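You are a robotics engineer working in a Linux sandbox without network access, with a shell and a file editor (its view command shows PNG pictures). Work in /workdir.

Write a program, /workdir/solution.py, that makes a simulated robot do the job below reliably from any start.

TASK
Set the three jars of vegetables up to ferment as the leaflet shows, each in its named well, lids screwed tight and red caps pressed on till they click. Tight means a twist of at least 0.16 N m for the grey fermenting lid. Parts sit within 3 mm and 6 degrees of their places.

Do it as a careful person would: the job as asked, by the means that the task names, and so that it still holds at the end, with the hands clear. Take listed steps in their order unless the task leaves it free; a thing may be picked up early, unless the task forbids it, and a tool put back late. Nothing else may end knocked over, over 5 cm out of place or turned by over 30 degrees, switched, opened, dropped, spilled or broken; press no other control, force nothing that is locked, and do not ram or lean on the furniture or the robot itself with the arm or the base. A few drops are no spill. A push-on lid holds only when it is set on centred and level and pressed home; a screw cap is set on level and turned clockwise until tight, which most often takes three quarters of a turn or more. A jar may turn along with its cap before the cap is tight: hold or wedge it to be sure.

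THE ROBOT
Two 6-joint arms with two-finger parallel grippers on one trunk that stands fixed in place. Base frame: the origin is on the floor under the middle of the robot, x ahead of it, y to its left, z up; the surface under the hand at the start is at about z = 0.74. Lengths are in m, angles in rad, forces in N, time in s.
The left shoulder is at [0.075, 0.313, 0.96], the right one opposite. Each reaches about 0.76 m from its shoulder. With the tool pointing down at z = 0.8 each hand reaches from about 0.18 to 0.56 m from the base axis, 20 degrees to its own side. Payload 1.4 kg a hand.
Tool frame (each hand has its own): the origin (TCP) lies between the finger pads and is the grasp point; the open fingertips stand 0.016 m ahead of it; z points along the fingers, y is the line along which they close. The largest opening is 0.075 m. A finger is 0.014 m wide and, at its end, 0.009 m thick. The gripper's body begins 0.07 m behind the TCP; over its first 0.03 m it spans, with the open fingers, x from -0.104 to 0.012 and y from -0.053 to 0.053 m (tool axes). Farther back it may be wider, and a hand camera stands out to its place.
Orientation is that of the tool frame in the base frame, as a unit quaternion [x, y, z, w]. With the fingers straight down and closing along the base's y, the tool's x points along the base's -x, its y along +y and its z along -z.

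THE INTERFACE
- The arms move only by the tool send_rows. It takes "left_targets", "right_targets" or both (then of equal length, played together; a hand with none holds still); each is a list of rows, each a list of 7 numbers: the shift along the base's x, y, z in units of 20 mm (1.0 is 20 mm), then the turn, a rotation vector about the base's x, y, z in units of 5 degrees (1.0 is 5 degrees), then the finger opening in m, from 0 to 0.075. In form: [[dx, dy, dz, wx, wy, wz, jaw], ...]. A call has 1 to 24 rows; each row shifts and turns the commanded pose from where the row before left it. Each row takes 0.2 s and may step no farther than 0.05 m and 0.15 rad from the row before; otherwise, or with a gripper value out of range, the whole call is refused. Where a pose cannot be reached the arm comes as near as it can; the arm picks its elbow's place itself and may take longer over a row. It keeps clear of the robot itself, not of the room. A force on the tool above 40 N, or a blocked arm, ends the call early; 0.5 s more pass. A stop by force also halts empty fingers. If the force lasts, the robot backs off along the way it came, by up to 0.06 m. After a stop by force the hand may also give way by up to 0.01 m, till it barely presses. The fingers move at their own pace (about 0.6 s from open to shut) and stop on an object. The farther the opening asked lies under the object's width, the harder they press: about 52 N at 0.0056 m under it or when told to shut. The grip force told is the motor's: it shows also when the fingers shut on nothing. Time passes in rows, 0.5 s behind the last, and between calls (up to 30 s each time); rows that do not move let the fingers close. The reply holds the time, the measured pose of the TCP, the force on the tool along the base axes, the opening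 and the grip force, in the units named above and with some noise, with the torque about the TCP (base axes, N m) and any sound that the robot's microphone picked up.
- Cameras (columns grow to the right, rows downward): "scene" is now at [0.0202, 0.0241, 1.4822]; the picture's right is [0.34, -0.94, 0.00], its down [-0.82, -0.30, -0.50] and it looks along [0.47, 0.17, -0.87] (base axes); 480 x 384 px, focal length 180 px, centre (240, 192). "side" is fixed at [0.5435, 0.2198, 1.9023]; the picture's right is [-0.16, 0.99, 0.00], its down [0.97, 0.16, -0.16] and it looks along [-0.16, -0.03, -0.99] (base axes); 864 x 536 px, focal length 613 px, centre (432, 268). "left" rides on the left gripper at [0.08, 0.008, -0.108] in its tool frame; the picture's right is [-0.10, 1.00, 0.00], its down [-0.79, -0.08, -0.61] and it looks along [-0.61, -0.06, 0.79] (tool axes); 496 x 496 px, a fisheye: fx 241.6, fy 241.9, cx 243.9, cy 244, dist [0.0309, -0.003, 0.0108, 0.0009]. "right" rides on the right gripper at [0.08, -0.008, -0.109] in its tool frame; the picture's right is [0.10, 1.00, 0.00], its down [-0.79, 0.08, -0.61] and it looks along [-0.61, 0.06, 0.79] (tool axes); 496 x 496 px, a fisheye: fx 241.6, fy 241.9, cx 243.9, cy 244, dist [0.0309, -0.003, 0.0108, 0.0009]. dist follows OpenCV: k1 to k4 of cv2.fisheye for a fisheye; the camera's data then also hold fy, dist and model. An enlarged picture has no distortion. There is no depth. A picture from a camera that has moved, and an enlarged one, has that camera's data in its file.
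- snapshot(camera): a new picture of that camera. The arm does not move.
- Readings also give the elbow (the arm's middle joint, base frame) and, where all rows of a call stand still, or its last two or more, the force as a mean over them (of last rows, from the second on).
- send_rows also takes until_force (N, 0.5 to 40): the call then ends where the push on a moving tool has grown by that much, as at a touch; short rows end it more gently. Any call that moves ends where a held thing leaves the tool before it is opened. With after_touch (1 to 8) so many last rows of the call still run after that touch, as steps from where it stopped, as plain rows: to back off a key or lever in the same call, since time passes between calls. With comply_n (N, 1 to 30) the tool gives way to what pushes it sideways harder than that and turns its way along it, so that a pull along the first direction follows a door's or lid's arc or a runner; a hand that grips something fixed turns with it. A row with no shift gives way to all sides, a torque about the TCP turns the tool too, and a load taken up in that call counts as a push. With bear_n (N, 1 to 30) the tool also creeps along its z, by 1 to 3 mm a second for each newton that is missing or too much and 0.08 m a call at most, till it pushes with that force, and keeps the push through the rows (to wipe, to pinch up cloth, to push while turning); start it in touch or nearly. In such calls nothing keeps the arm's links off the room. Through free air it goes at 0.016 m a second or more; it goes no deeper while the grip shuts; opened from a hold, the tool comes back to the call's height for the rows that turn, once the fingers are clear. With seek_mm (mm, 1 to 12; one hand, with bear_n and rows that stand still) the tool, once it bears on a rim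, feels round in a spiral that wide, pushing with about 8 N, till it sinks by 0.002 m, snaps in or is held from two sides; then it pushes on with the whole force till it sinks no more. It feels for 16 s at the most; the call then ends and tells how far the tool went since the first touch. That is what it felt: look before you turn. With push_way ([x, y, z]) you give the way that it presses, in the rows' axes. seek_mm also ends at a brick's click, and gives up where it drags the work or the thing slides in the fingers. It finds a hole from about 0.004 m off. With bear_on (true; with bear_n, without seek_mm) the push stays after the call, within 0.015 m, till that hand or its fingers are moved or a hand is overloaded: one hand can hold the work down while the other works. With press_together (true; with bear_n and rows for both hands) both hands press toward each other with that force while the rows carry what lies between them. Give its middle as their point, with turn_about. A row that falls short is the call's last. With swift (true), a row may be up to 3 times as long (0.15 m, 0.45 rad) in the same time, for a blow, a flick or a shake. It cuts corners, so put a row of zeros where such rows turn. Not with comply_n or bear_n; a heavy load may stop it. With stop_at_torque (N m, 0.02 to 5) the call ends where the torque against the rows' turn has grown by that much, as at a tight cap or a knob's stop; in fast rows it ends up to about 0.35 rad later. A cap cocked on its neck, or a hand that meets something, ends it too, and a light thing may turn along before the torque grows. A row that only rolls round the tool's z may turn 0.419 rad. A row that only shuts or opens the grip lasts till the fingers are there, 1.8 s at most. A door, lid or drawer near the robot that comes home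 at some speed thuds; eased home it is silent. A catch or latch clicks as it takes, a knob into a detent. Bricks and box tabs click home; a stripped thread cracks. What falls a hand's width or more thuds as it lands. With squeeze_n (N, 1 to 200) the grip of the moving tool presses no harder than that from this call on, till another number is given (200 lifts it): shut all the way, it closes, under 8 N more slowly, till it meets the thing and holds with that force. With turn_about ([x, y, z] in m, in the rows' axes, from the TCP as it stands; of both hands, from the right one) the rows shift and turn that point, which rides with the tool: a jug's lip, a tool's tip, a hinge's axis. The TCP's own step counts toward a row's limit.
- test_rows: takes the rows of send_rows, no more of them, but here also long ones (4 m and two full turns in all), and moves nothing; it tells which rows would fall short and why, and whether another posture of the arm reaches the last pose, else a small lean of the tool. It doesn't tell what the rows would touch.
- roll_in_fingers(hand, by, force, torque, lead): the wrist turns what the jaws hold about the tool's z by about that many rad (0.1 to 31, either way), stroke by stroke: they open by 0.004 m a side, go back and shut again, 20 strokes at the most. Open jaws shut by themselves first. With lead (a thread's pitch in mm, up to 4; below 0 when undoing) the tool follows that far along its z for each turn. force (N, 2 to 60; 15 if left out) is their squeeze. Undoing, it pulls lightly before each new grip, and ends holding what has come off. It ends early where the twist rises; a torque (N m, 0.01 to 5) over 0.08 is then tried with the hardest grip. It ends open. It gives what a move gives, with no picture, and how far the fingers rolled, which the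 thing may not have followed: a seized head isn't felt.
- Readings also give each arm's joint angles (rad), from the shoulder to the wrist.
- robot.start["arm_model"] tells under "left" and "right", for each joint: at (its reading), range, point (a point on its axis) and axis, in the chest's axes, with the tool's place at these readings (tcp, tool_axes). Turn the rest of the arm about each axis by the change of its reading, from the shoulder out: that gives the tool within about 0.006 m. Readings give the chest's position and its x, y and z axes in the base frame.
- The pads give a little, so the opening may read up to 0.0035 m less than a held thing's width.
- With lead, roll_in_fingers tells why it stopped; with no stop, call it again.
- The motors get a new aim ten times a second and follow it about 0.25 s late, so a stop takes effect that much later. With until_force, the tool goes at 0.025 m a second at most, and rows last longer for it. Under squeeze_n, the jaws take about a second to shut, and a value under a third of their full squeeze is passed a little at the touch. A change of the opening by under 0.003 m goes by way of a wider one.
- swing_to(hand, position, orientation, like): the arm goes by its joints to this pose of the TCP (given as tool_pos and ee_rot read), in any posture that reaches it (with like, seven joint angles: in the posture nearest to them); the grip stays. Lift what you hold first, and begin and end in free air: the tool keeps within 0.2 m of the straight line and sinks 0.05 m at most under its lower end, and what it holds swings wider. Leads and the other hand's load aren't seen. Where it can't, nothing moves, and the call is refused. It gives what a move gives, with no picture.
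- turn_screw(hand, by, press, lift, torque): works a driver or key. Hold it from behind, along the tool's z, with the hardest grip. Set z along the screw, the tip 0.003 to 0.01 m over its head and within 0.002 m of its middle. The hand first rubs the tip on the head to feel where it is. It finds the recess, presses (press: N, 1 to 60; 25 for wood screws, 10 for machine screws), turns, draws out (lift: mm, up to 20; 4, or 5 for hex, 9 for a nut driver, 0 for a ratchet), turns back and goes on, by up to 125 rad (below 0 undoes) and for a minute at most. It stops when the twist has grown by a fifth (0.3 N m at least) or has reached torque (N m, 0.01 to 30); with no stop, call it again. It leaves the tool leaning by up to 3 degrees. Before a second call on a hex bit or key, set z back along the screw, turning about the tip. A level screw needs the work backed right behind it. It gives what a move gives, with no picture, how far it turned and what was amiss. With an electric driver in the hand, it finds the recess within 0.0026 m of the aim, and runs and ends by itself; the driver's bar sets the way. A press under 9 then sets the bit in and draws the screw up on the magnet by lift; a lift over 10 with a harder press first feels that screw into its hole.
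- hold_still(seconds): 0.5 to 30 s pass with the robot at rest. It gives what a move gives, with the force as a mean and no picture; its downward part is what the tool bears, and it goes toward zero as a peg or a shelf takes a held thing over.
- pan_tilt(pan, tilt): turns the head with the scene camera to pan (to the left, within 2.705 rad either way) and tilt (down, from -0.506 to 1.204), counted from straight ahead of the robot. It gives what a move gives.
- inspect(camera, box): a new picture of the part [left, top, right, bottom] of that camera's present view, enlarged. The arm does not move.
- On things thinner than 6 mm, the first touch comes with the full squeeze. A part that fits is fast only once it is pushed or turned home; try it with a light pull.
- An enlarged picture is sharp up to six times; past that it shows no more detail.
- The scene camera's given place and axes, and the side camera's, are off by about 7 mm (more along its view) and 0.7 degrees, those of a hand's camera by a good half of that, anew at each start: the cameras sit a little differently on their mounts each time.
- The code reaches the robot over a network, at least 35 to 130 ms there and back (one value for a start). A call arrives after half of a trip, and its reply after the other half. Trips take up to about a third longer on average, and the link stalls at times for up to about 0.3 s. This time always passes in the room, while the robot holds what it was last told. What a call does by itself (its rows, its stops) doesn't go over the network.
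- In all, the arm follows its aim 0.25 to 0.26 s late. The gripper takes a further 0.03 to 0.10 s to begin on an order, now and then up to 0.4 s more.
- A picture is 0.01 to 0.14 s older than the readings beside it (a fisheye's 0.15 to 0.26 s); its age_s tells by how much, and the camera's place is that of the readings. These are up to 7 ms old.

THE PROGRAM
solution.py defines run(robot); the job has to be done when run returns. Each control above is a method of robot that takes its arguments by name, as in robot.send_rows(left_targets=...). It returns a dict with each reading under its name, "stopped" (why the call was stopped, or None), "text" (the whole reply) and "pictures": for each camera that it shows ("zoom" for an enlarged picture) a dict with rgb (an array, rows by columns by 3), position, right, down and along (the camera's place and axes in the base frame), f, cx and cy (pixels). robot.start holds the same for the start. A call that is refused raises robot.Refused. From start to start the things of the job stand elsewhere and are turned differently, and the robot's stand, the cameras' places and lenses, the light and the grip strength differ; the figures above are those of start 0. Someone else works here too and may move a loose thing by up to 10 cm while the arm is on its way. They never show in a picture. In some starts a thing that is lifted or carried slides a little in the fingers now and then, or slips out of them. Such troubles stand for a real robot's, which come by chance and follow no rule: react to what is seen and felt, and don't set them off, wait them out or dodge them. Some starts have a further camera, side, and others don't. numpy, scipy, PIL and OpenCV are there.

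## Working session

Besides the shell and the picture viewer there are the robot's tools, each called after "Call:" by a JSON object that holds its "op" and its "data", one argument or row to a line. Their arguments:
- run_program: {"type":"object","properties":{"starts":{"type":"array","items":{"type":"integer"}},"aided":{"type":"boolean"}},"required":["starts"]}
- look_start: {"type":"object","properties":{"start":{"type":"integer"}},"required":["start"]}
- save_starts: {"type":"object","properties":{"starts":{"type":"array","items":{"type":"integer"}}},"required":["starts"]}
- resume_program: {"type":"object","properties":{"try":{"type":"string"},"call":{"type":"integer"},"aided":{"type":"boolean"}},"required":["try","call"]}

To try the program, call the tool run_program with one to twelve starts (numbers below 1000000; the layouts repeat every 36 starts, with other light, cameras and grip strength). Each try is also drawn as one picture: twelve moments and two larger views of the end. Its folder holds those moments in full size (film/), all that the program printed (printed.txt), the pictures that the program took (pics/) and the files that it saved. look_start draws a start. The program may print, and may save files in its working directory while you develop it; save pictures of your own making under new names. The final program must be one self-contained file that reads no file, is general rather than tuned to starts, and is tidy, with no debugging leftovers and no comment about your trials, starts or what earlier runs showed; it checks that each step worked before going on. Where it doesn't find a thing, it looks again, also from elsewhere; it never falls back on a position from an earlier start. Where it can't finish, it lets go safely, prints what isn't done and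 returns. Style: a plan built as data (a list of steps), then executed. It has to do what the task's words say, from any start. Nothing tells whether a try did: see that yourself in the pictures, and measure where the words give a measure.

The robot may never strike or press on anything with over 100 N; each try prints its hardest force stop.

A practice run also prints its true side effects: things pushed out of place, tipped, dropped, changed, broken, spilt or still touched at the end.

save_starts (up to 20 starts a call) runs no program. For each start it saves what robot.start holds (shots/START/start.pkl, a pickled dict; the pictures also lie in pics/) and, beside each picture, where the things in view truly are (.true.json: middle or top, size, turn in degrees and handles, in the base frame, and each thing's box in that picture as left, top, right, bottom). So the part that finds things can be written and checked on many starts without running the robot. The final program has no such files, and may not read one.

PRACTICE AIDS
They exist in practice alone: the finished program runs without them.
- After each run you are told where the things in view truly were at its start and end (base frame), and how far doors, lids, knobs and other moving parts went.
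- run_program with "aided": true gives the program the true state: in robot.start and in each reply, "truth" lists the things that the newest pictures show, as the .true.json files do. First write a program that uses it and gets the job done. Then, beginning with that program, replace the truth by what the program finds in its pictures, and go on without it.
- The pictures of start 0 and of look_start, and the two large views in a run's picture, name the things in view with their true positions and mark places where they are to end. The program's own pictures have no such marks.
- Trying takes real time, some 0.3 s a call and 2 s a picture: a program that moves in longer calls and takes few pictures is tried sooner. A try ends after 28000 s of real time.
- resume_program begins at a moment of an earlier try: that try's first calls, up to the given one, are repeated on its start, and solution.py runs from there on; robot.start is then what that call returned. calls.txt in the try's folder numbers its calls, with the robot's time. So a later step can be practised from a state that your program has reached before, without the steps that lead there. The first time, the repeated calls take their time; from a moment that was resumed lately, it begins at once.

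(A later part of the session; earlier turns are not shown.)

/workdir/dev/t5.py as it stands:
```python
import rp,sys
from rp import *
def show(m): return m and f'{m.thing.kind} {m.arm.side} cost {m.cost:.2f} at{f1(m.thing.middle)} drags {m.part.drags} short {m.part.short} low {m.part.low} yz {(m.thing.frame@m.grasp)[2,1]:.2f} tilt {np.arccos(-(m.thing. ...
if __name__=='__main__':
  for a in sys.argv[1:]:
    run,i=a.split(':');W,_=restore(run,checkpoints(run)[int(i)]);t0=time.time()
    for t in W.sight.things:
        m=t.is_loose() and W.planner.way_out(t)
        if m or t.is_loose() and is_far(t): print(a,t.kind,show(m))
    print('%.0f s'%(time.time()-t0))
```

```bash
cd /workdir/dev; ls /workdir/runs/033_start9 | head -30; ls /workdir/runs/033_start9/film; sed -n 1,110p /workdir/runs/033_start9/log.txt | cut -c1-260; cat z1.py; cat t7.py
```

```text
calls.txt
ck_0000.pkl
ck_0013.pkl
ck_0072.pkl
ck_0089.pkl
ck_0113.pkl
ck_0136.pkl
ck_0162.pkl
ck_0185.pkl
ck_0211.pkl
ck_0245.pkl
ck_0295.pkl
ck_0366.pkl
ck_0454.pkl
ck_0479.pkl
ck_0505.pkl
ck_0516.pkl
ck_0524.pkl
ck_0532.pkl
ck_0540.pkl
ck_0548.pkl
ck_0556.pkl
ck_0564.pkl
ck_0572.pkl
ck_0595.pkl
ck_0641.pkl
ck_0667.pkl
ck_0705.pkl
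ck_0715.pkl
film
00_0s.png
01_59s.png
02_105s.png
03_177s.png
04_276s.png
05_438s.png
06_605s.png
07_834s.png
08_894s.png
09_911s.png
10_1019s.png
11_1156s.png
STEP look round  try 0 call 0 cpu 0 wall 0
  drv 1 l n16 at[101.6 621.6 1019.1] miss[1.6 1.6 -0.9] F[-0.1 -1.6 -0.8] Tz -0.02 w 75.1  
  drv 2 r n19 at[95.0 -619.6 1020.2] miss[-5.0 0.4 0.2] F[0.1 -0.8 -0.7] Tz -0.01 w 74.9  
  look 6  
  FOUND leaflet [716.2 101.4 872.5] lean 0 [-0.0 -0.0 1.0] share 0.92 None
  FOUND stand [492.3 113.6 754.0] lean 0 [-0.0 -0.0 1.0] share 0.94 [10.3 -3.4 0.0]
  FOUND rack [641.8 -202.1 748.5] lean 0 [-0.0 -0.0 1.0] share 1.00 None
  look 13 rac:0.96 
  look 13 lea:0.96[-6.4 8.9 -0.1] sta:0.92 rac:0.76 wel:0.99 wel:1.00 wel:0.98 
  look 13 sta:0.99 
  look 13 lea:1.00 rac:1.00 
  look 13 lea:0.99[-1.9 1.1 2.4] sta:0.99 rac:0.92 wel:1.00 wel:1.00 
  look 13 lea:1.00 
  FOUND jar [758.7 383.8 792.5] lean 0 [-0.0 0.0 1.0] share 0.77 [10.7 -3.2 0.5]
  FOUND jar [546.2 363.3 792.4] lean 0 [-0.0 0.0 1.0] share 0.83 [10.2 -2.7 0.4]
  FOUND jar [642.5 372.3 792.4] lean 0 [-0.0 0.0 1.0] share 0.87 [10.5 -2.7 0.4]
  FOUND cap [741.7 -189.7 745.9] lean 0 [0.0 -0.0 1.0] share 1.00 [8.7 -4.7 -0.1]
  FOUND cap [400.8 -19.4 746.0] lean 0 [-0.0 -0.0 1.0] share 0.98 None
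  FOUND cap [565.5 -169.1 745.9] lean 0 [-0.0 -0.0 1.0] share 1.00 None
  FOUND float [399.8 -331.2 755.0] lean 0 [0.0 0.0 1.0] share 1.00 [7.8 -4.2 0.0]
  FOUND float [535.5 -224.3 755.0] lean 0 [-0.0 -0.0 1.0] share 1.00 [8.5 -4.3 0.0]
  FOUND float [585.5 92.1 755.0] lean 0 [0.0 0.0 1.0] share 0.99 [9.5 -3.9 0.0]
  FOUND weight [397.5 279.6 754.6] lean 0 [0.0 0.0 1.0] share 0.88 [9.5 -2.4 -0.4]
  FOUND weight [428.6 590.2 754.6] lean 0 [0.0 -0.0 1.0] share 0.83 [9.6 -1.8 -0.4]
  FOUND weight [588.3 271.7 754.6] lean 0 [-0.0 -0.0 1.0] share 0.82 [9.3 -3.3 -0.4]
  FOUND lid [484.4 -143.4 753.9] lean 0 [0.0 -0.0 1.0] share 0.97 [8.4 -3.4 -0.1]
  FOUND lid [634.2 -29.5 753.8] lean 0 [0.0 -0.0 1.0] share 0.94 None
  FOUND lid [527.2 583.3 753.9] lean 0 [0.0 0.0 1.0] share 0.94 [9.2 -2.7 -0.1]
  FOUND airlock [615.6 144.0 774.0] lean 0 [0.0 0.0 1.0] share 0.87 [8.6 -3.0 0.0]
  FOUND airlock [585.4 -402.9 774.0] lean 0 [0.0 -0.0 1.0] share 0.80 [7.4 -3.9 0.0]
  FOUND airlock [806.0 -186.7 774.0] lean 0 [0.0 0.0 1.0] share 0.79 [9.0 -4.7 0.0]
  SURVEY missing []
STEP make room  try 0 call 13 cpu 6 wall 19
PICK jar left at[759.2 384.4 792.6] cost 2.29 tilt 60 short 0.005 place ('[465.0 470.0 740.0]', '[0.0 0.0 1.0]')
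  drv 14 l n22 at[443.1 135.4 947.6] miss[-0.7 1.1 0.4] F[-3.4 1.3 -1.1] Tz 0.03 w 75.1  
  look 16 sta:0.88[-1.5 0.8 -2.8] wei:0.82 cap:0.97 flo:0.98 wei:0.79 lid:0.85 lid:0.73 wel:0.99 wel:1.00 wel:0.99 jar:0.80 jar:0.73 air:0.69 
  drv 17 l n21 at[724.0 376.4 975.6] miss[-0.2 -0.6 1.1] F[0.3 -0.5 2.2] Tz -0.02 w 75.1  
  look 18 jar:0.78[-9.2 19.6 0.0] 
  drv 19 l n7 at[741.6 378.1 875.0] miss[-0.0 -0.3 0.4] F[0.7 -0.5 1.9] Tz 0.03 w 75.1  
  look 20 jar:0.63 
  look 21 jar:0.76[-0.3 0.1 -0.2]  jar-true[6.7 -3.7 0.5] lean 0.2/0
  drv 22 l n7 at[741.0 378.7 827.3] miss[-0.1 0.7 1.7] F[0.4 -0.5 1.7] Tz -0.01 w 75.1  
  look 23 jar:none  jar-true[6.8 -3.9 0.5] lean 0.2/0
  drv 24 l n1 at[741.2 377.6 822.3] miss[-0.1 -0.1 -1.4] F[0.8 -0.1 0.5] Tz -0.01 w 75.1  
  grip 25 (0.0,) -> 57.2 f 53.9 moved[0.6 -0.0 0.5]
  drv 26 l n4 at[735.2 378.0 836.0] miss[-6.2 0.4 -12.0] F[1.7 0.0 -3.6] Tz 0.05 w 57.2  
  drv 28 l n40 at[449.7 463.6 838.8] miss[-2.1 -1.1 -4.1] F[2.8 -0.3 -3.8] Tz 0.02 w 57.2  
  look 29 wei:0.83 lid:0.71 wei:0.68 jar:0.51 jar:0.50 jar:0.49 
  look 30 jar:0.58[0.3 -0.1 0.4]  jar*-true[6.1 -2.9 0.4] lean 1.0/1
  drv 31 l n5 at[451.2 464.9 825.4] miss[-0.8 0.2 -0.6] F[-0.3 -0.7 -1.4] Tz 0.00 w 57.2  
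  drv 32 l n2 at[452.5 465.8 822.4] miss[0.6 0.6 1.3] F[-1.8 -1.8 -1.1] Tz 0.01 w 57.2 p0  foot 740.3 true 459 474 793 85 1
  grip 33 (0.075,) -> 75.0 f 0.0 moved[4.7 1.6 5.3]
  drv 34 l n11 at[464.3 469.6 890.0] miss[6.5 1.9 11.7] F[1.2 0.5 -1.8] Tz 0.02 w 75.0  
  look 35 jar:0.89[0.1 -0.2 -0.1]  jar-true[5.5 -3.3 0.5] lean 0.0/0
PICK cap right at[736.5 -190.4 745.9] cost 1.33 tilt 50 short 0.0 place ('[405.0 -100.0 740.0]', '[0.0 0.0 1.0]')
  drv 37 l n33 at[122.4 615.2 1012.3] miss[0.0 5.2 -0.6] F[-0.2 -0.7 -1.4] Tz -0.02 w 75.0  
  drv 39 r n29 at[443.4 -12.3 951.7] miss[-1.9 5.1 -0.3] F[-3.9 -3.2 -1.5] Tz 0.01 w 74.9  
  look 41 sta:0.91 cap:0.99 lid:0.85 flo:0.99 cap:0.94 lid:0.72 flo:0.96 wei:0.73 cap:0.92 wel:0.99 wel:1.00 wel:0.97 air:0.63 
  drv 42 r n15 at[708.3 -197.5 893.4] miss[-0.0 -2.3 -2.1] F[-6.1 -0.6 -0.6] Tz -0.02 w 61.3  
  look 43 cap:0.97 air:0.75[-3.0 -1.0 1.9] 
  drv 44 r n6 at[730.2 -190.2 798.8] miss[1.6 1.7 3.4] F[-3.2 -1.3 1.4] Tz -0.00 w 61.3  
  look 45 cap:0.90 air:0.76 
  look 46 cap:0.96[-1.4 0.2 0.2]  cap-true[3.6 -5.6 -0.1] lean 0.1/0
  drv 47 r n2 at[729.5 -190.7 797.0] miss[1.1 1.3 1.4] F[-1.5 0.0 -0.2] Tz -0.02 w 61.3  
  drv 48 r n6 at[728.9 -193.1 757.0] miss[0.5 -1.2 -0.5] F[0.2 0.0 1.5] Tz -0.01 w 61.3  
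  look 49 cap:0.83[0.2 -2.4 0.2]  cap-true[3.8 -5.7 -0.1] lean 0.1/0
  drv 50 r n1 at[728.9 -191.9 756.6] miss[0.4 0.1 1.1] F[-4.6 -0.4 1.8] Tz 0.02 w 61.3  
  grip 51 (0.0,) -> 39.5 f 52.9 moved[0.0 0.1 0.2]
  drv 52 r n4 at[729.2 -190.5 778.9] miss[0.3 1.3 -2.9] F[0.3 0.3 -1.3] Tz -0.02 w 39.5  
  drv 54 r n40 at[397.3 -104.8 775.9] miss[-1.0 -0.5 -1.1] F[-0.5 0.0 0.7] Tz -0.03 w 39.5  
  look 55 sta:0.76[-7.7 -8.5 1.2] cap:0.97 cap:0.89[3.4 4.1 0.1] lid:0.75[1.9 2.6 -0.5] flo:0.84 cap:0.81 wei:0.78 wel:0.58 wel:0.52 
  look 56 cap:0.95[-0.3 -0.3 0.1]  cap*-true[2.9 -4.3 -0.1] lean 0.2/1
  drv 57 r n5 at[398.6 -105.7 761.3] miss[0.6 -1.8 0.6] F[-1.6 -2.3 1.4] Tz 0.06 w 39.5  
  drv 58 r n2 at[399.4 -105.7 757.2] miss[0.7 -0.2 1.6] F[-0.8 -0.9 1.6] Tz -0.01 w 39.5 p0  foot 740.6 true 403 -97 746 126 0
  drv 59 r n1 at[401.2 -105.2 756.9] miss[1.8 0.5 1.3] F[-1.1 -1.1 3.4] Tz 0.01 w 39.5 p0  foot 740.3 true 405 -96 746 126 0
  grip 60 (0.06080000000000001,) -> 60.5 f 0.0 moved[-0.6 0.3 -0.1]
  drv 61 r n9 at[401.4 -104.4 798.3] miss[0.8 0.3 1.4] F[0.5 -0.1 -3.0] Tz 0.01 w 60.5  
  look 62 cap:0.87[-0.1 0.4 0.5]  cap-true[3.1 -5.3 0.1] lean 0.0/0
PICK airlock right at[801.4 -187.5 774.0] cost 4.39 tilt 72 short 0.005 place ('[480.0 305.0 740.0]', '[0.0 0.0 1.0]')
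  drv 64 r n39 at[787.2 -193.4 844.5] miss[-0.4 1.7 -1.3] F[-3.5 -0.2 0.6] Tz -0.07 w 53.6  
  look 65 air:0.76 air:0.62 
  look 66 air:0.79[-0.9 -0.4 -0.9]  air-true[4.5 -5.3 0.0] lean 0.1/0
  drv 67 r n1 at[789.9 -195.8 847.1] miss[1.4 -0.2 1.7] F[-6.0 -0.8 1.8] Tz -0.04 w 53.6  
  drv 68 r n6 at[789.2 -195.9 807.9] miss[0.7 -0.3 0.5] F[-6.1 -0.6 1.3] Tz -0.01 w 53.6  
  look 69 air:0.71[-0.1 1.5 -1.0]  air-true[4.6 -5.2 0.0] lean 0.1/0
  drv 70 r n1 at[789.8 -195.7 807.2] miss[1.2 -0.4 1.7] F[-6.0 -0.5 3.5] Tz -0.04 w 53.6  
  drv 71 r n1 at[788.4 -195.0 804.7] miss[-0.3 0.3 -0.8] F[3.3 -0.6 -2.2] Tz 0.01 w 53.6  
  grip 72 (0.0,) -> 0.0 f 40.7 moved[1.8 0.8 4.9]
TROUBLE Hindered('the fingers shut to 0.0000 m on the airlock') at ['make_room:2205', 'relocate:2109', 'pick:2081', 'take_up:2118']
PRINT make room: the fingers shut to 0.0000 m on the airlock
STEP make room (recover) try 1 call 72 cpu 21 wall 150
  drv 73 r n6 at[791.1 -194.7 852.9] miss[0.8 -0.6 -1.6] F[4.6 0.5 -1.6] Tz 0.02 w 0.0  
  drv 76 r n48 at[96.3 -618.8 1017.6] miss[-0.5 -0.7 -0.7] F[1.0 -2.3 1.0] Tz 0.01 w 0.0  
  look 78 lea:0.98[-0.1 -0.1 0.5] sta:0.94[7.5 12.3 0.0] rac:0.96[0.2 -0.1 0.0]  sta-true[3.9 -3.6 -0.1] lean 0.0/0
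  look 84 rac:0.94 cap:0.93 cap:0.98 flo:1.00 flo:1.00 lid:0.87 lid:0.96 air:0.73 
  look 84 lea:0.95 sta:0.91 rac:0.83 wel:0.98 wel:1.00 wel:0.97 jar:0.82 jar:0.77 cap:0.96 cap:0.99 flo:0.99 wei:0.75 wei:0.89 lid:0.89 air:0.83 
  look 84 sta:0.99 jar:0.84 jar:0.84 jar:0.82 wei:0.82 wei:0.84 wei:0.86 lid:0.87 
  look 84 lea:1.00 rac:0.97 cap:0.94 flo:1.00 lid:0.93 air:MISS air:0.77 
  look 84 lea:0.84 sta:0.95 rac:0.96 wel:1.00 wel:1.00 flo:0.99 wei:0.79 lid:0.91 air:0.85 
  look 84 lea:1.00 jar:0.83 jar:0.81 jar:0.86 wei:0.82 lid:0.89 
  LOSE airlock [801.5 -188.2 774.0]
  SURVEY missing ['airlock']
  drv 86 r n29 at[620.2 -156.0 884.5] miss[-0.3 2.6 3.2] F[-2.2 0.1 0.7] Tz 0.00 w 74.4  
  look 87 cap:0.99 lid:0.87 flo:0.99 air:0.70 
  FOUND airlock [837.9 -174.0 757.1] lean 90 [-0.7 0.7 0.0] share 0.66 [1.9 -6.0 0.1]
STEP make room  try 1 call 89 cpu 26 wall 178
STEP jar for the kraut  try 0 call 89 cpu 30 wall 182
PICK jar left at[464.3 471.1 792.5] cost 0.02 tilt 15 short 0.0 place False
  drv 91 r n29 at[95.5 -620.7 1017.0] miss[-0.9 -1.6 -1.9] F[0.3 -0.9 -0.5] Tz 0.03 w 74.4  
  drv 92 l n18 at[461.6 470.6 880.6] miss[-0.1 0.7 1.0] F[-3.1 -0.9 0.2] Tz -0.00 w 75.0  
from rp import *
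import sys
out=sys.argv[1];fs=[];lab=[];C={}
for a in sys.argv[4:]:
    r,s,ns=a.split(':');run=f'{r}_start{s}'
    if run not in C: C[run]=picfiles(run)
    for n in ns.split(','):
        ov=n.endswith('o');n=int(n.rstrip('o'));fs.append(rundir(run)+f'/ov/{n:04d}.jpg' if ov else C[run][min(C[run],key=lambda k:abs(k-n))]);lab.append(f'{s}:{n}')
montage(fs,out,int(sys.argv[2]),float(sys.argv[3]),lab)
from t5 import *
for a in sys.argv[1:]:
    run,n,kind=a.split(':');W,plan=restore(run,int(n));t0=time.time();step=W.next_step(plan)
    things=[t for t in W.sight.all(kind) if t.is_loose()]
    for t in things: print(f1(t.middle),f1(t.frame[:3,2],1),[(k[0].side[0],k[2].grasp,k[2].short,float(round(v[0].min(),2))) for k,v in W.planner.picks(t).items()])
    m=W.planner.best_move(things,W.base_of(kind,step.vegetable));print(a,show(m),'askew %.0f'%(np.arcsin(m.grasp[2,1])/DEG),'%.0f s'%(time.time()-t0))
```

```bash
cd /workdir/dev; python z1.py m.png 3 1 033:9:6,65,66,69,84,87; cat t5.py; sed -n 1,200p src/30_belief.py | head -180
```

```text
import rp,sys
from rp import *
def show(m): return m and f'{m.thing.kind} {m.arm.side} cost {m.cost:.2f} at{f1(m.thing.middle)} drags {m.part.drags} short {m.part.short} low {m.part.low} yz {(m.thing.frame@m.grasp)[2,1]:.2f} tilt {np.arccos(-(m.thing.frame@m.grasp)[2,2])/DEG:.0f} to {m.place is not None and f1(m.place[:3,3])} j {f1(m.arm.joints_for(m.thing.frame@m.grasp),1)}'
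if __name__=='__main__':
  for a in sys.argv[1:]:
    run,i=a.split(':');W,_=restore(run,checkpoints(run)[int(i)]);t0=time.time()
    for t in W.sight.things:
        m=t.is_loose() and W.planner.way_out(t)
        if m or t.is_loose() and is_far(t): print(a,t.kind,show(m))
    print('%.0f s'%(time.time()-t0))
# ---------------------------------------------------------------------------- what is known

class Belief:
    """One Gaussian over all small unknowns: errors of arms and cameras, places of things."""

    SIZE = 320

    def __init__(self):
        self.mean, self.cov, self.used = np.zeros(self.SIZE), np.zeros((self.SIZE, self.SIZE)), 0

    def add(self, spread):
        part = slice(self.used, self.used + len(spread))
        self.used = part.stop
        self.loosen(part, spread, keep=0.0)
        return part

    def loosen(self, part, spread, keep=1.0):
        """Keeps a share of what is known of a part, and adds this spread to it."""
        self.mean[part] *= keep
        self.cov[part] *= keep
        self.cov[:, part] *= keep
        self.cov[part, part] += np.diag(np.square(spread))

    def spread(self, slopes):
        return slopes @ self.cov @ slopes.T

    def absorb(self, slopes, information, pull):
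        """Takes in a measurement of slopes @ error, given as an information matrix and vector."""
        shared = self.cov @ slopes.T
        gain = shared @ np.linalg.inv(np.eye(len(pull)) + information @ slopes @ shared)
        self.mean += gain @ pull
        self.cov -= gain @ information @ shared.T
        self.cov = (self.cov + self.cov.T) / 2

    def join(self, located, part):
        """Appends a part's small shift and turn to a (pose, slopes) pair."""
        frame, slopes = located[0] @ nudge(self.mean[part]), located[1].copy()
        slopes[:, part] += adjoint(frame)
        return frame, slopes


def fixed(frame):
    return frame, np.zeros((6, Belief.SIZE))


def shifted(located, frame):
    return located[0] @ frame, located[1]


def relative(located, base):
    """Pose of one frame in another, and the slopes of its twist in its own axes."""
    return inverse(base[0]) @ located[0], adjoint(inverse(located[0])) @ (located[1] - base[1])


def spreads(across, up, tilt, twirl=0.0):
    """Spread of a pose, from mm and degrees."""
    return np.array([across * MM, across * MM, up * MM, tilt * DEG, tilt * DEG, twirl * DEG])


class Thing:
    """Something on the table, on another thing or in a hand."""

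    def __init__(self, belief, kind, colour=None):
        self.belief, self.kind, self.colour, self.shape = belief, kind, colour or kind, SHAPES[kind]
        self.part = belief.add(np.zeros(6))
        self.parent, self.pivot, self.rest = None, np.eye(4), np.eye(4)
        self.known, self.home, self.play = False, False, np.zeros(6)
        self.last_seen, self.match, self.strayed = np.zeros(3), 1.0, False
        self.conviction = 1.04    # how much better another stance must fit before it is believed

    def put(self, parent, seat, spread, play, pivot=None):
        """Takes it to be at seat in the parent's frame, to within spread, or play if it is disturbed.

        Both are about pivot, in that frame's axes.
        """
        self.parent, self.known, self.home, self.play = parent, True, False, play
        self.pivot = pose(seat[:3, 3] if pivot is None else pivot)
        self.rest = inverse(self.pivot) @ seat
        self.belief.loosen(self.part, spread, keep=0.0)

    def locate(self):
        base = self.parent.locate() if self.parent else fixed(np.eye(4))
        return shifted(self.belief.join(shifted(base, self.pivot), self.part), self.rest)

    @property
    def frame(self):
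        return self.locate()[0]

    @property
    def middle(self):
        return (self.frame @ [0, 0, self.shape.height / 2, 1])[:3]

    def is_known(self):
        return self.known and (not isinstance(self.parent, Thing) or self.parent.is_known())

    def in_hand(self):
        return isinstance(self.parent, ArmModel)

    def is_loose(self):
        return self.known and self.parent is None and not self.shape.prism


class ArmModel:
    """Where a hand and its camera truly are, given the motors' readings."""

    WANDER, FOOT_SPREAD = spreads(1.2, 1.2, 0.25, 0.25), spreads(8, 8, 0.6)
    USUAL_LEVERS = np.array([0.0, 0.42, 0.26, 0.03, 0.0, 0.0])

    def __init__(self, belief, side, start):
        self.belief, self.side = belief, side
        self.offsets = belief.add(np.full(6, 0.045))
        self.flex = belief.add([0.0, 0.04, 0.06, 0.06, 0.06, 0.0])
        self.foot = belief.add(self.FOOT_SPREAD)
        self.wander = belief.add(self.WANDER)
        self.mount = belief.add(spreads(4, 9, 0.4, 0.4))
        self.camera_in_tool = inverse(self.read_tool(start)) @ View(start["pictures"][side]).told
        self.joints = solve_joints(side, self.read_tool(start))
        self.opening = start[side + "_grip_width"]

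    def read_tool(self, reply):
        axes = Rotation.from_quat(reply[self.side + "_ee_rot"]).as_matrix()
        return pose(reply[self.side + "_tool_pos"], axes)

    def follow(self, told_tool):
        """Takes a new reading; what the model leaves out changes with the way gone."""
        joints = solve_joints(self.side, told_tool)
        keep = np.exp(-norm(joints - self.joints))
        self.belief.loosen(self.wander, self.WANDER * np.sqrt(1 - keep ** 2), keep)
        self.joints = joints

    def levers(self, joints):
        """The lever of the hand's weight about each joint, less the usual one."""
        points, axes, tool = chain(self.side, joints)
        mass = (tool @ [-0.04, 0, -0.1, 1])[..., None, :3]
        return (axes * np.cross(UP, mass - points)).sum(-1) - self.USUAL_LEVERS

    def bent(self, joints):
        return self.belief.mean[self.offsets] + self.belief.mean[self.flex] * self.levers(joints)

    def foot_error(self):
        foot = pose(ARM_FOOT[self.side])
        return shifted(self.belief.join(fixed(foot), self.foot), inverse(foot))

    def links_at(self, joints):
        """True joint points and tool pose for these readings."""
        foot = self.foot_error()[0]
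        points, _, tool = chain(self.side, joints + self.bent(joints))
        return carry(foot, points), foot @ tool @ nudge(self.belief.mean[self.wander])

    def joints_for(self, tool):
        """Readings at which the tool truly has this pose."""
        plain = inverse(self.foot_error()[0]) @ tool @ inverse(nudge(self.belief.mean[self.wander]))
        true = solve_joints(self.side, plain)
        joints = true - self.bent(true - self.bent(true - self.belief.mean[self.offsets]))
        joints[..., 2] = np.where(true[..., 2] < FOREARM_BEND + 0.1, 0.0, joints[..., 2])
        return joints

    def locate(self, joints=None):
        joints = self.joints if joints is None else joints
        foot, slopes = self.foot_error()
        points, axes, tool = chain(self.side, joints + self.bent(joints))
        slopes[:, self.offsets] = adjoint(foot) @ np.c_[np.cross(points, axes), axes].T
        slopes[:, self.flex] = slopes[:, self.offsets] * self.levers(joints)
        return self.belief.join((foot @ tool, slopes), self.wander)

    def locate_camera(self):
        return self.belief.join(shifted(self.locate(), self.camera_in_tool), self.mount)

    @property
    def frame(self):
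        return self.locate()[0]
```

View /workdir/dev/m.png

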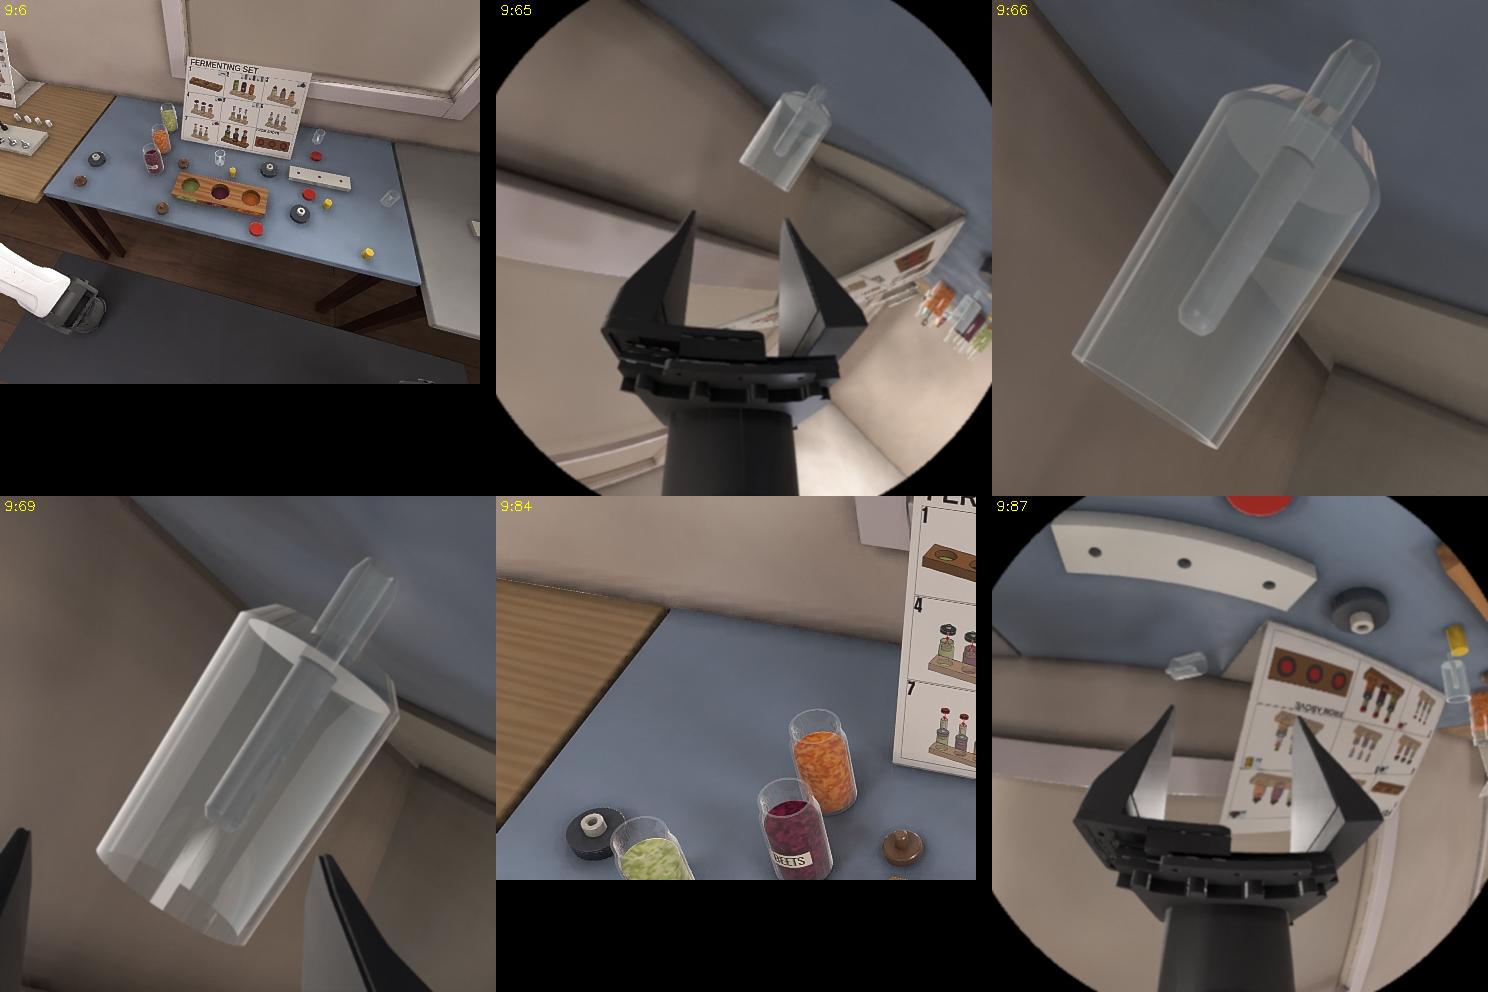

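```bash
cd /workdir/dev; grep -n "STEP\|TROUBLE\|SURVEY\|LOSE\|FOUND" /workdir/runs/033_start51/log.txt | sed -n 38,75p | cut -c1-200; tail -25 /workdir/runs/033_start51/log.txt | cut -c1-200; ls /workdir/runs/033_start51/ | grep -v ck_; ls /workdir/runs/033_start51/film
```

```text
366:  LOSE airlock [422.0 106.2 919.4]
376:  SURVEY missing ['airlock']
402:STEP airlock for the kraut  try 1 call 418 cpu 103 wall 905
448:STEP airlock for the beet  try 0 call 465 cpu 113 wall 992
493:STEP airlock for the carrot  try 0 call 510 cpu 121 wall 1090
494:TROUBLE Trouble('no airlock is to be seen') at ['fit:2335', 'fetch:2319']
496:STEP airlock for the carrot (recover) try 1 call 510 cpu 121 wall 1090
506:  SURVEY missing ['airlock']
507:STEP airlock for the carrot  try 1 call 520 cpu 125 wall 1106
508:TROUBLE Trouble('no airlock is to be seen') at ['fit:2335', 'fetch:2319']
510:STEP airlock for the carrot (recover) try 2 call 520 cpu 125 wall 1106
518:  SURVEY missing ['airlock']
543:STEP airlock for the carrot  try 2 call 598 cpu 176 wall 1305
544:TROUBLE Trouble('no airlock is to be seen') at ['fit:2335', 'fetch:2319']
546:STEP airlock for the carrot (recover) try 3 call 598 cpu 176 wall 1305
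556:  SURVEY missing ['airlock']
557:STEP airlock for the carrot  try 3 call 609 cpu 181 wall 1323
558:TROUBLE Trouble('no airlock is to be seen') at ['fit:2335', 'fetch:2319']
560:STEP airlock for the carrot (recover) try 4 call 609 cpu 181 wall 1323
568:  SURVEY missing ['airlock']
569:STEP airlock for the carrot  try 4 call 617 cpu 185 wall 1333
570:TROUBLE Trouble('no airlock is to be seen') at ['fit:2335', 'fetch:2319']
572:STEP airlock for the carrot (recover) try 5 call 617 cpu 185 wall 1333
580:  SURVEY missing ['airlock']
605:STEP airlock for the carrot  try 5 call 695 cpu 244 wall 1529
606:TROUBLE Trouble('no airlock is to be seen') at ['fit:2335', 'fetch:2319']
608:STEP airlock for the carrot (recover) try 6 call 695 cpu 244 wall 1529
618:  SURVEY missing ['airlock']
619:STEP airlock for the carrot  try 6 call 706 cpu 249 wall 1541
620:TROUBLE Trouble('no airlock is to be seen') at ['fit:2335', 'fetch:2319']
622:STEP airlock for the carrot (recover) try 7 call 706 cpu 249 wall 1541
630:  SURVEY missing ['airlock']
631:STEP airlock for the carrot  try 7 call 714 cpu 254 wall 1550
632:TROUBLE Trouble('no airlock is to be seen') at ['fit:2335', 'fetch:2319']
634:STEP float for the kraut (recover) try 0 call 714 cpu 254 wall 1550
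642:  SURVEY missing ['airlock']
667:STEP float for the kraut  try 0 call 792 cpu 312 wall 1703
690:STEP float for the beet  try 0 call 815 cpu 318 wall 1745
  look 898 air:0.87[0.2 -0.6 0.7] cap:0.94[0.1 -0.0 -0.1]  air-true[7.0 1.3 0.1] lean 0.3/0 cap*-true[6.6 0.9 0.6] lean 0.6/0
  drv 899 l n3 at[425.3 260.8 935.8] miss[-0.3 0.1 0.1] F[0.7 0.2 0.4] Tz 0.01 w 39.1 p0  foot 916.2 true 422 259 922 -176 1
  drv 900 l n6 at[425.3 260.8 936.4] miss[0.1 0.2 0.7] F[2.5 -1.1 1.5] Tz -0.01 w 39.1 p0  foot 916.8 true 422 260 923 -176 0
  drv 901 l n3 at[425.7 260.8 934.4] miss[0.4 0.0 -1.9] F[-1.7 -0.2 1.7] Tz -0.03 w 39.1 p8  foot 914.8 true 422 260 921 -176 0
   TEXT 902 heard: snap
  drv 902 l n3 at[424.8 260.2 932.9] miss[-0.5 -0.6 -3.4] F[2.1 0.1 11.4] Tz -0.00 w 39.1 p14  foot 913.3 true 422 260 920 -176 0
  drv 903 l n1 at[424.7 260.6 933.8] miss[-0.1 0.4 0.9] F[3.6 -0.7 3.3] Tz 0.02 w 39.1 p0  foot 914.3 true 421 260 920 -176 0
  look 904 air:none cap:0.95[0.1 -0.0 -0.0]  air-true[7.0 0.3 0.1] lean 0.3/0 cap*-true[6.8 0.2 0.1] lean 0.6/0
  grip 905 (0.0558,) -> 55.9 f 0.1 moved[0.2 -0.3 0.4]
  drv 906 l n9 at[425.4 260.5 983.1] miss[0.3 0.2 -0.9] F[-3.1 0.9 -1.9] Tz -0.00 w 55.9  
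  look 907 air:none cap:1.00[-0.4 -0.1 0.6]  air-true[6.9 0.3 0.1] lean 0.3/0 cap-true[7.1 0.2 0.4] lean 1.5/0
STEP look round  try 0 call 907 cpu 340 wall 1919
  drv 908 l n21 at[103.1 630.3 1018.9] miss[-0.9 -0.3 0.7] F[0.7 3.0 1.2] Tz -0.02 w 55.9  
  look 910 lea:0.99[-0.1 -0.1 0.6] sta:0.85[-0.0 0.0 -0.0] rac:0.99[0.1 0.1 0.1]  sta-true[6.7 0.5 -0.3] lean 0.2/0
  look 916 sta:0.85 rac:1.00 cap:1.00 flo:1.00 
  look 916 lea:1.00 sta:0.86 wel:0.85 wel:0.86 wel:0.82 cap:1.00 cap:1.00 flo:0.87 flo:0.78 lid:0.85 lid:0.69 lid:0.95 air:0.64 air:0.57 
  look 916 sta:0.93 cap:1.00 flo:0.88 lid:0.84 
  look 916 lea:0.50 rac:1.00 cap:1.00 flo:1.00 
  look 916 lea:0.83 rac:1.00 cap:1.00 cap:1.00 flo:0.85 flo:0.90 lid:0.88 lid:0.80 lid:0.92 air:0.72 air:0.72 
  look 916 lea:1.00 cap:1.00 cap:1.00 flo:0.86 lid:0.80 
  SURVEY missing ['airlock']
END kraut jar est[-1.1 -0.0 0.6] | weight est[-0.3 -0.7 -0.7] true[-1.0 0.0 35.0] t0 | lid est[-0.2 -0.2 -0.2] | airlock est[-0.2 0.0 -0.3] | float est[2.0 0.3 0.1] true[1.0 1.0 6.0] t0 | cap est[0.2 
END beet jar est[-1.9 2.2 0.6] | weight est[0.6 1.4 -0.0] true[1.0 1.0 35.0] t0 | lid est[-0.1 0.1 -0.1] true[0.0 0.0 54.0] t0 | airlock est[-0.2 0.2 -0.2] true[0.0 1.0 33.0] t0 | float est[1.0 0.1 0.
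END carrot jar est[0.2 1.6 1.1] | weight est[0.2 5.7 -0.4] true[1.0 2.0 35.0] t0 | lid est[-0.1 -0.1 -0.3] true[0.0 0.0 54.0] t0
UNDONE ['airlock for the carrot', 'float for the carrot', 'cap for the carrot'] calls 916 cpu 345 wall 1931
calls.txt
film
film.png
log.txt
ov
pics
printed.txt
replies.pkl
solution.py
start.pkl
00_0s.png
01_55s.png
02_106s.png
03_219s.png
04_339s.png
05_528s.png
06_705s.png
07_876s.png
08_1022s.png
09_1221s.png
10_1367s.png
11_1584s.png
```

```bash
cd /workdir/dev; sed -n 355,402p /workdir/runs/033_start51/log.txt | cut -c1-200; python z1.py m.png 3 1 033:51:337,338,339,340,341,342,343,344,345
```

```text
  look 330 air:0.85[0.7 -0.0 -0.1]  air-true[3.7 0.8 -0.2] lean 0.0/0
  drv 331 l n1 at[354.3 -3.8 804.2] miss[-0.4 0.3 -0.2] F[-2.0 2.4 1.5] Tz 0.02 w 54.4  
  grip 332 (0.0,) -> 32.4 f 52.6 moved[0.4 0.3 0.0]
  drv 333 l n5 at[355.4 -3.4 829.0] miss[0.6 0.1 -0.2] F[-0.4 0.0 -2.0] Tz -0.01 w 32.4  
   TEXT 334 heard: thud
   TEXT 334 stopped in row 12 (left hand): the held thing left the tool; the commanded pose is now the measured one
  drv 334 l n21 at[419.5 110.5 950.4] miss[-6.7 -246.0 -9.1] F[-4.0 -0.9 -1.6] Tz -0.00 w 0.0  
TROUBLE Hindered('the left arm was stopped: stopped in row 12 (left hand): the held thing left the tool; the commanded pose is now the measured one') at ['fit:2347', 'go_over:1964', 'travel:1341', 'dr
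PRINT airlock for the kraut: the left arm was stopped: stopped in row 12 (left hand): the held thing left the tool; the commanded pose is now the measured one
STEP airlock for the kraut (recover) try 1 call 334 cpu 56 wall 734
  grip 335 (0.0,) -> 0.0 f 25.9 moved[-0.3 -2.9 -0.6]
  LOSE airlock [422.0 106.2 919.4]
  drv 336 l n9 at[421.1 105.0 993.0] miss[2.0 -2.6 -1.8] F[-3.4 1.6 -1.3] Tz 0.00 w 0.0  
  drv 337 l n23 at[106.2 630.3 1019.7] miss[-0.3 1.6 1.0] F[0.2 2.7 1.0] Tz 0.01 w 0.0  
  look 339 lea:0.99[0.1 -0.2 0.3] sta:0.81[0.0 0.0 -0.0] rac:1.00[-0.0 0.1 0.1]  sta-true[6.9 1.6 -0.2] lean 0.1/0
  look 345 sta:0.84 rac:1.00 cap:0.96 cap:0.98 flo:1.00 flo:1.00 flo:1.00 
  look 345 lea:1.00 sta:0.85 wel:0.86 wel:0.87 wel:0.79 cap:0.95 flo:0.99 lid:0.96 lid:0.87 lid:0.92 
  look 345 sta:0.93 lid:1.00 
  look 345 lea:0.61 rac:1.00 cap:0.98 flo:0.99 flo:1.00 air:0.77 air:0.79 
  look 345 lea:0.82 rac:1.00 lid:0.99 lid:0.95 lid:0.95 
  look 345 lea:0.95 lid:1.00 
  SURVEY missing ['airlock']
  drv 347 r n27 at[403.1 5.1 935.7] miss[-0.5 3.3 2.5] F[0.3 -0.1 0.3] Tz 0.01 w 75.1  
  look 349 sta:0.74 cap:1.00 flo:0.99 cap:0.97 flo:0.99 flo:0.99 cap:0.97 wel:0.74 air:0.85 air:0.83 
  drv 355 r n28 at[96.2 -620.2 1021.3] miss[-1.1 1.1 -0.9] F[0.3 -1.9 -0.1] Tz -0.02 w 75.1  
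  drv 356 l n19 at[388.6 271.1 932.7] miss[-2.3 -3.0 -0.5] F[1.1 0.5 1.3] Tz 0.01 w 74.8  
  look 357 sta:0.80 lid:0.86 lid:0.96 lid:0.89 cap:1.00 flo:0.98 cap:1.00 wel:0.64 wel:0.89 wel:0.71 
  drv 362 l n20 at[105.4 627.0 1020.3] miss[-0.7 -1.6 1.5] F[0.2 -1.8 -0.8] Tz -0.01 w 74.8  
  drv 364 r n32 at[590.5 -29.2 881.6] miss[-1.0 -0.8 0.2] F[-3.9 -2.2 -0.1] Tz -0.01 w 75.1  
  look 365 flo:0.99 air:0.76 air:0.73 
  drv 370 r n17 at[394.4 -214.0 933.2] miss[1.6 -2.8 0.2] F[3.4 1.1 0.4] Tz 0.02 w 75.1  
  look 371 cap:0.97[-3.4 -0.6 -3.5] cap:1.00 flo:0.97 flo:1.00 flo:0.87 lid:0.68 
  drv 376 r n21 at[88.6 -618.7 1025.7] miss[-1.8 1.7 0.8] F[-0.1 -0.3 -0.8] Tz 0.02 w 75.1  
  drv 378 l n26 at[602.9 273.4 902.3] miss[-0.1 -1.8 -1.4] F[-3.3 0.7 -0.1] Tz 0.02 w 74.8  
  look 379 air:0.76 
  drv 384 l n15 at[396.3 480.7 932.3] miss[-0.5 1.0 -0.8] F[2.0 -0.4 -0.5] Tz 0.04 w 74.8  
  look 385 sta:0.69 lid:0.97 wel:0.84 wel:0.94 
  drv 390 l n14 at[107.4 628.7 1019.8] miss[1.1 0.4 1.2] F[-0.4 0.6 -0.6] Tz 0.02 w 74.8  
  drv 392 r n27 at[603.4 -211.6 902.3] miss[-0.7 4.1 -1.5] F[-3.7 -1.5 -0.3] Tz -0.01 w 75.1  
  look 393 flo:0.99 flo:0.99 air:0.73 air:0.73 
  drv 399 r n28 at[90.7 -620.3 1025.6] miss[-2.2 1.1 1.0] F[-0.4 -2.1 1.1] Tz 0.00 w 75.1  
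  drv 401 l n25 at[606.7 467.4 903.6] miss[-1.2 -2.7 -0.2] F[-4.6 -1.6 -1.3] Tz 0.04 w 74.8  
  look 402  
  drv 407 l n11 at[387.7 675.2 919.2] miss[0.8 0.9 -2.0] F[2.5 2.6 0.5] Tz 0.03 w 74.8  
  look 408  
  drv 413 l n14 at[600.5 659.6 884.2] miss[0.7 -0.0 2.8] F[-5.0 -2.4 -1.2] Tz -0.03 w 74.8  
  look 414  
STEP airlock for the kraut  try 1 call 418 cpu 103 wall 905
```

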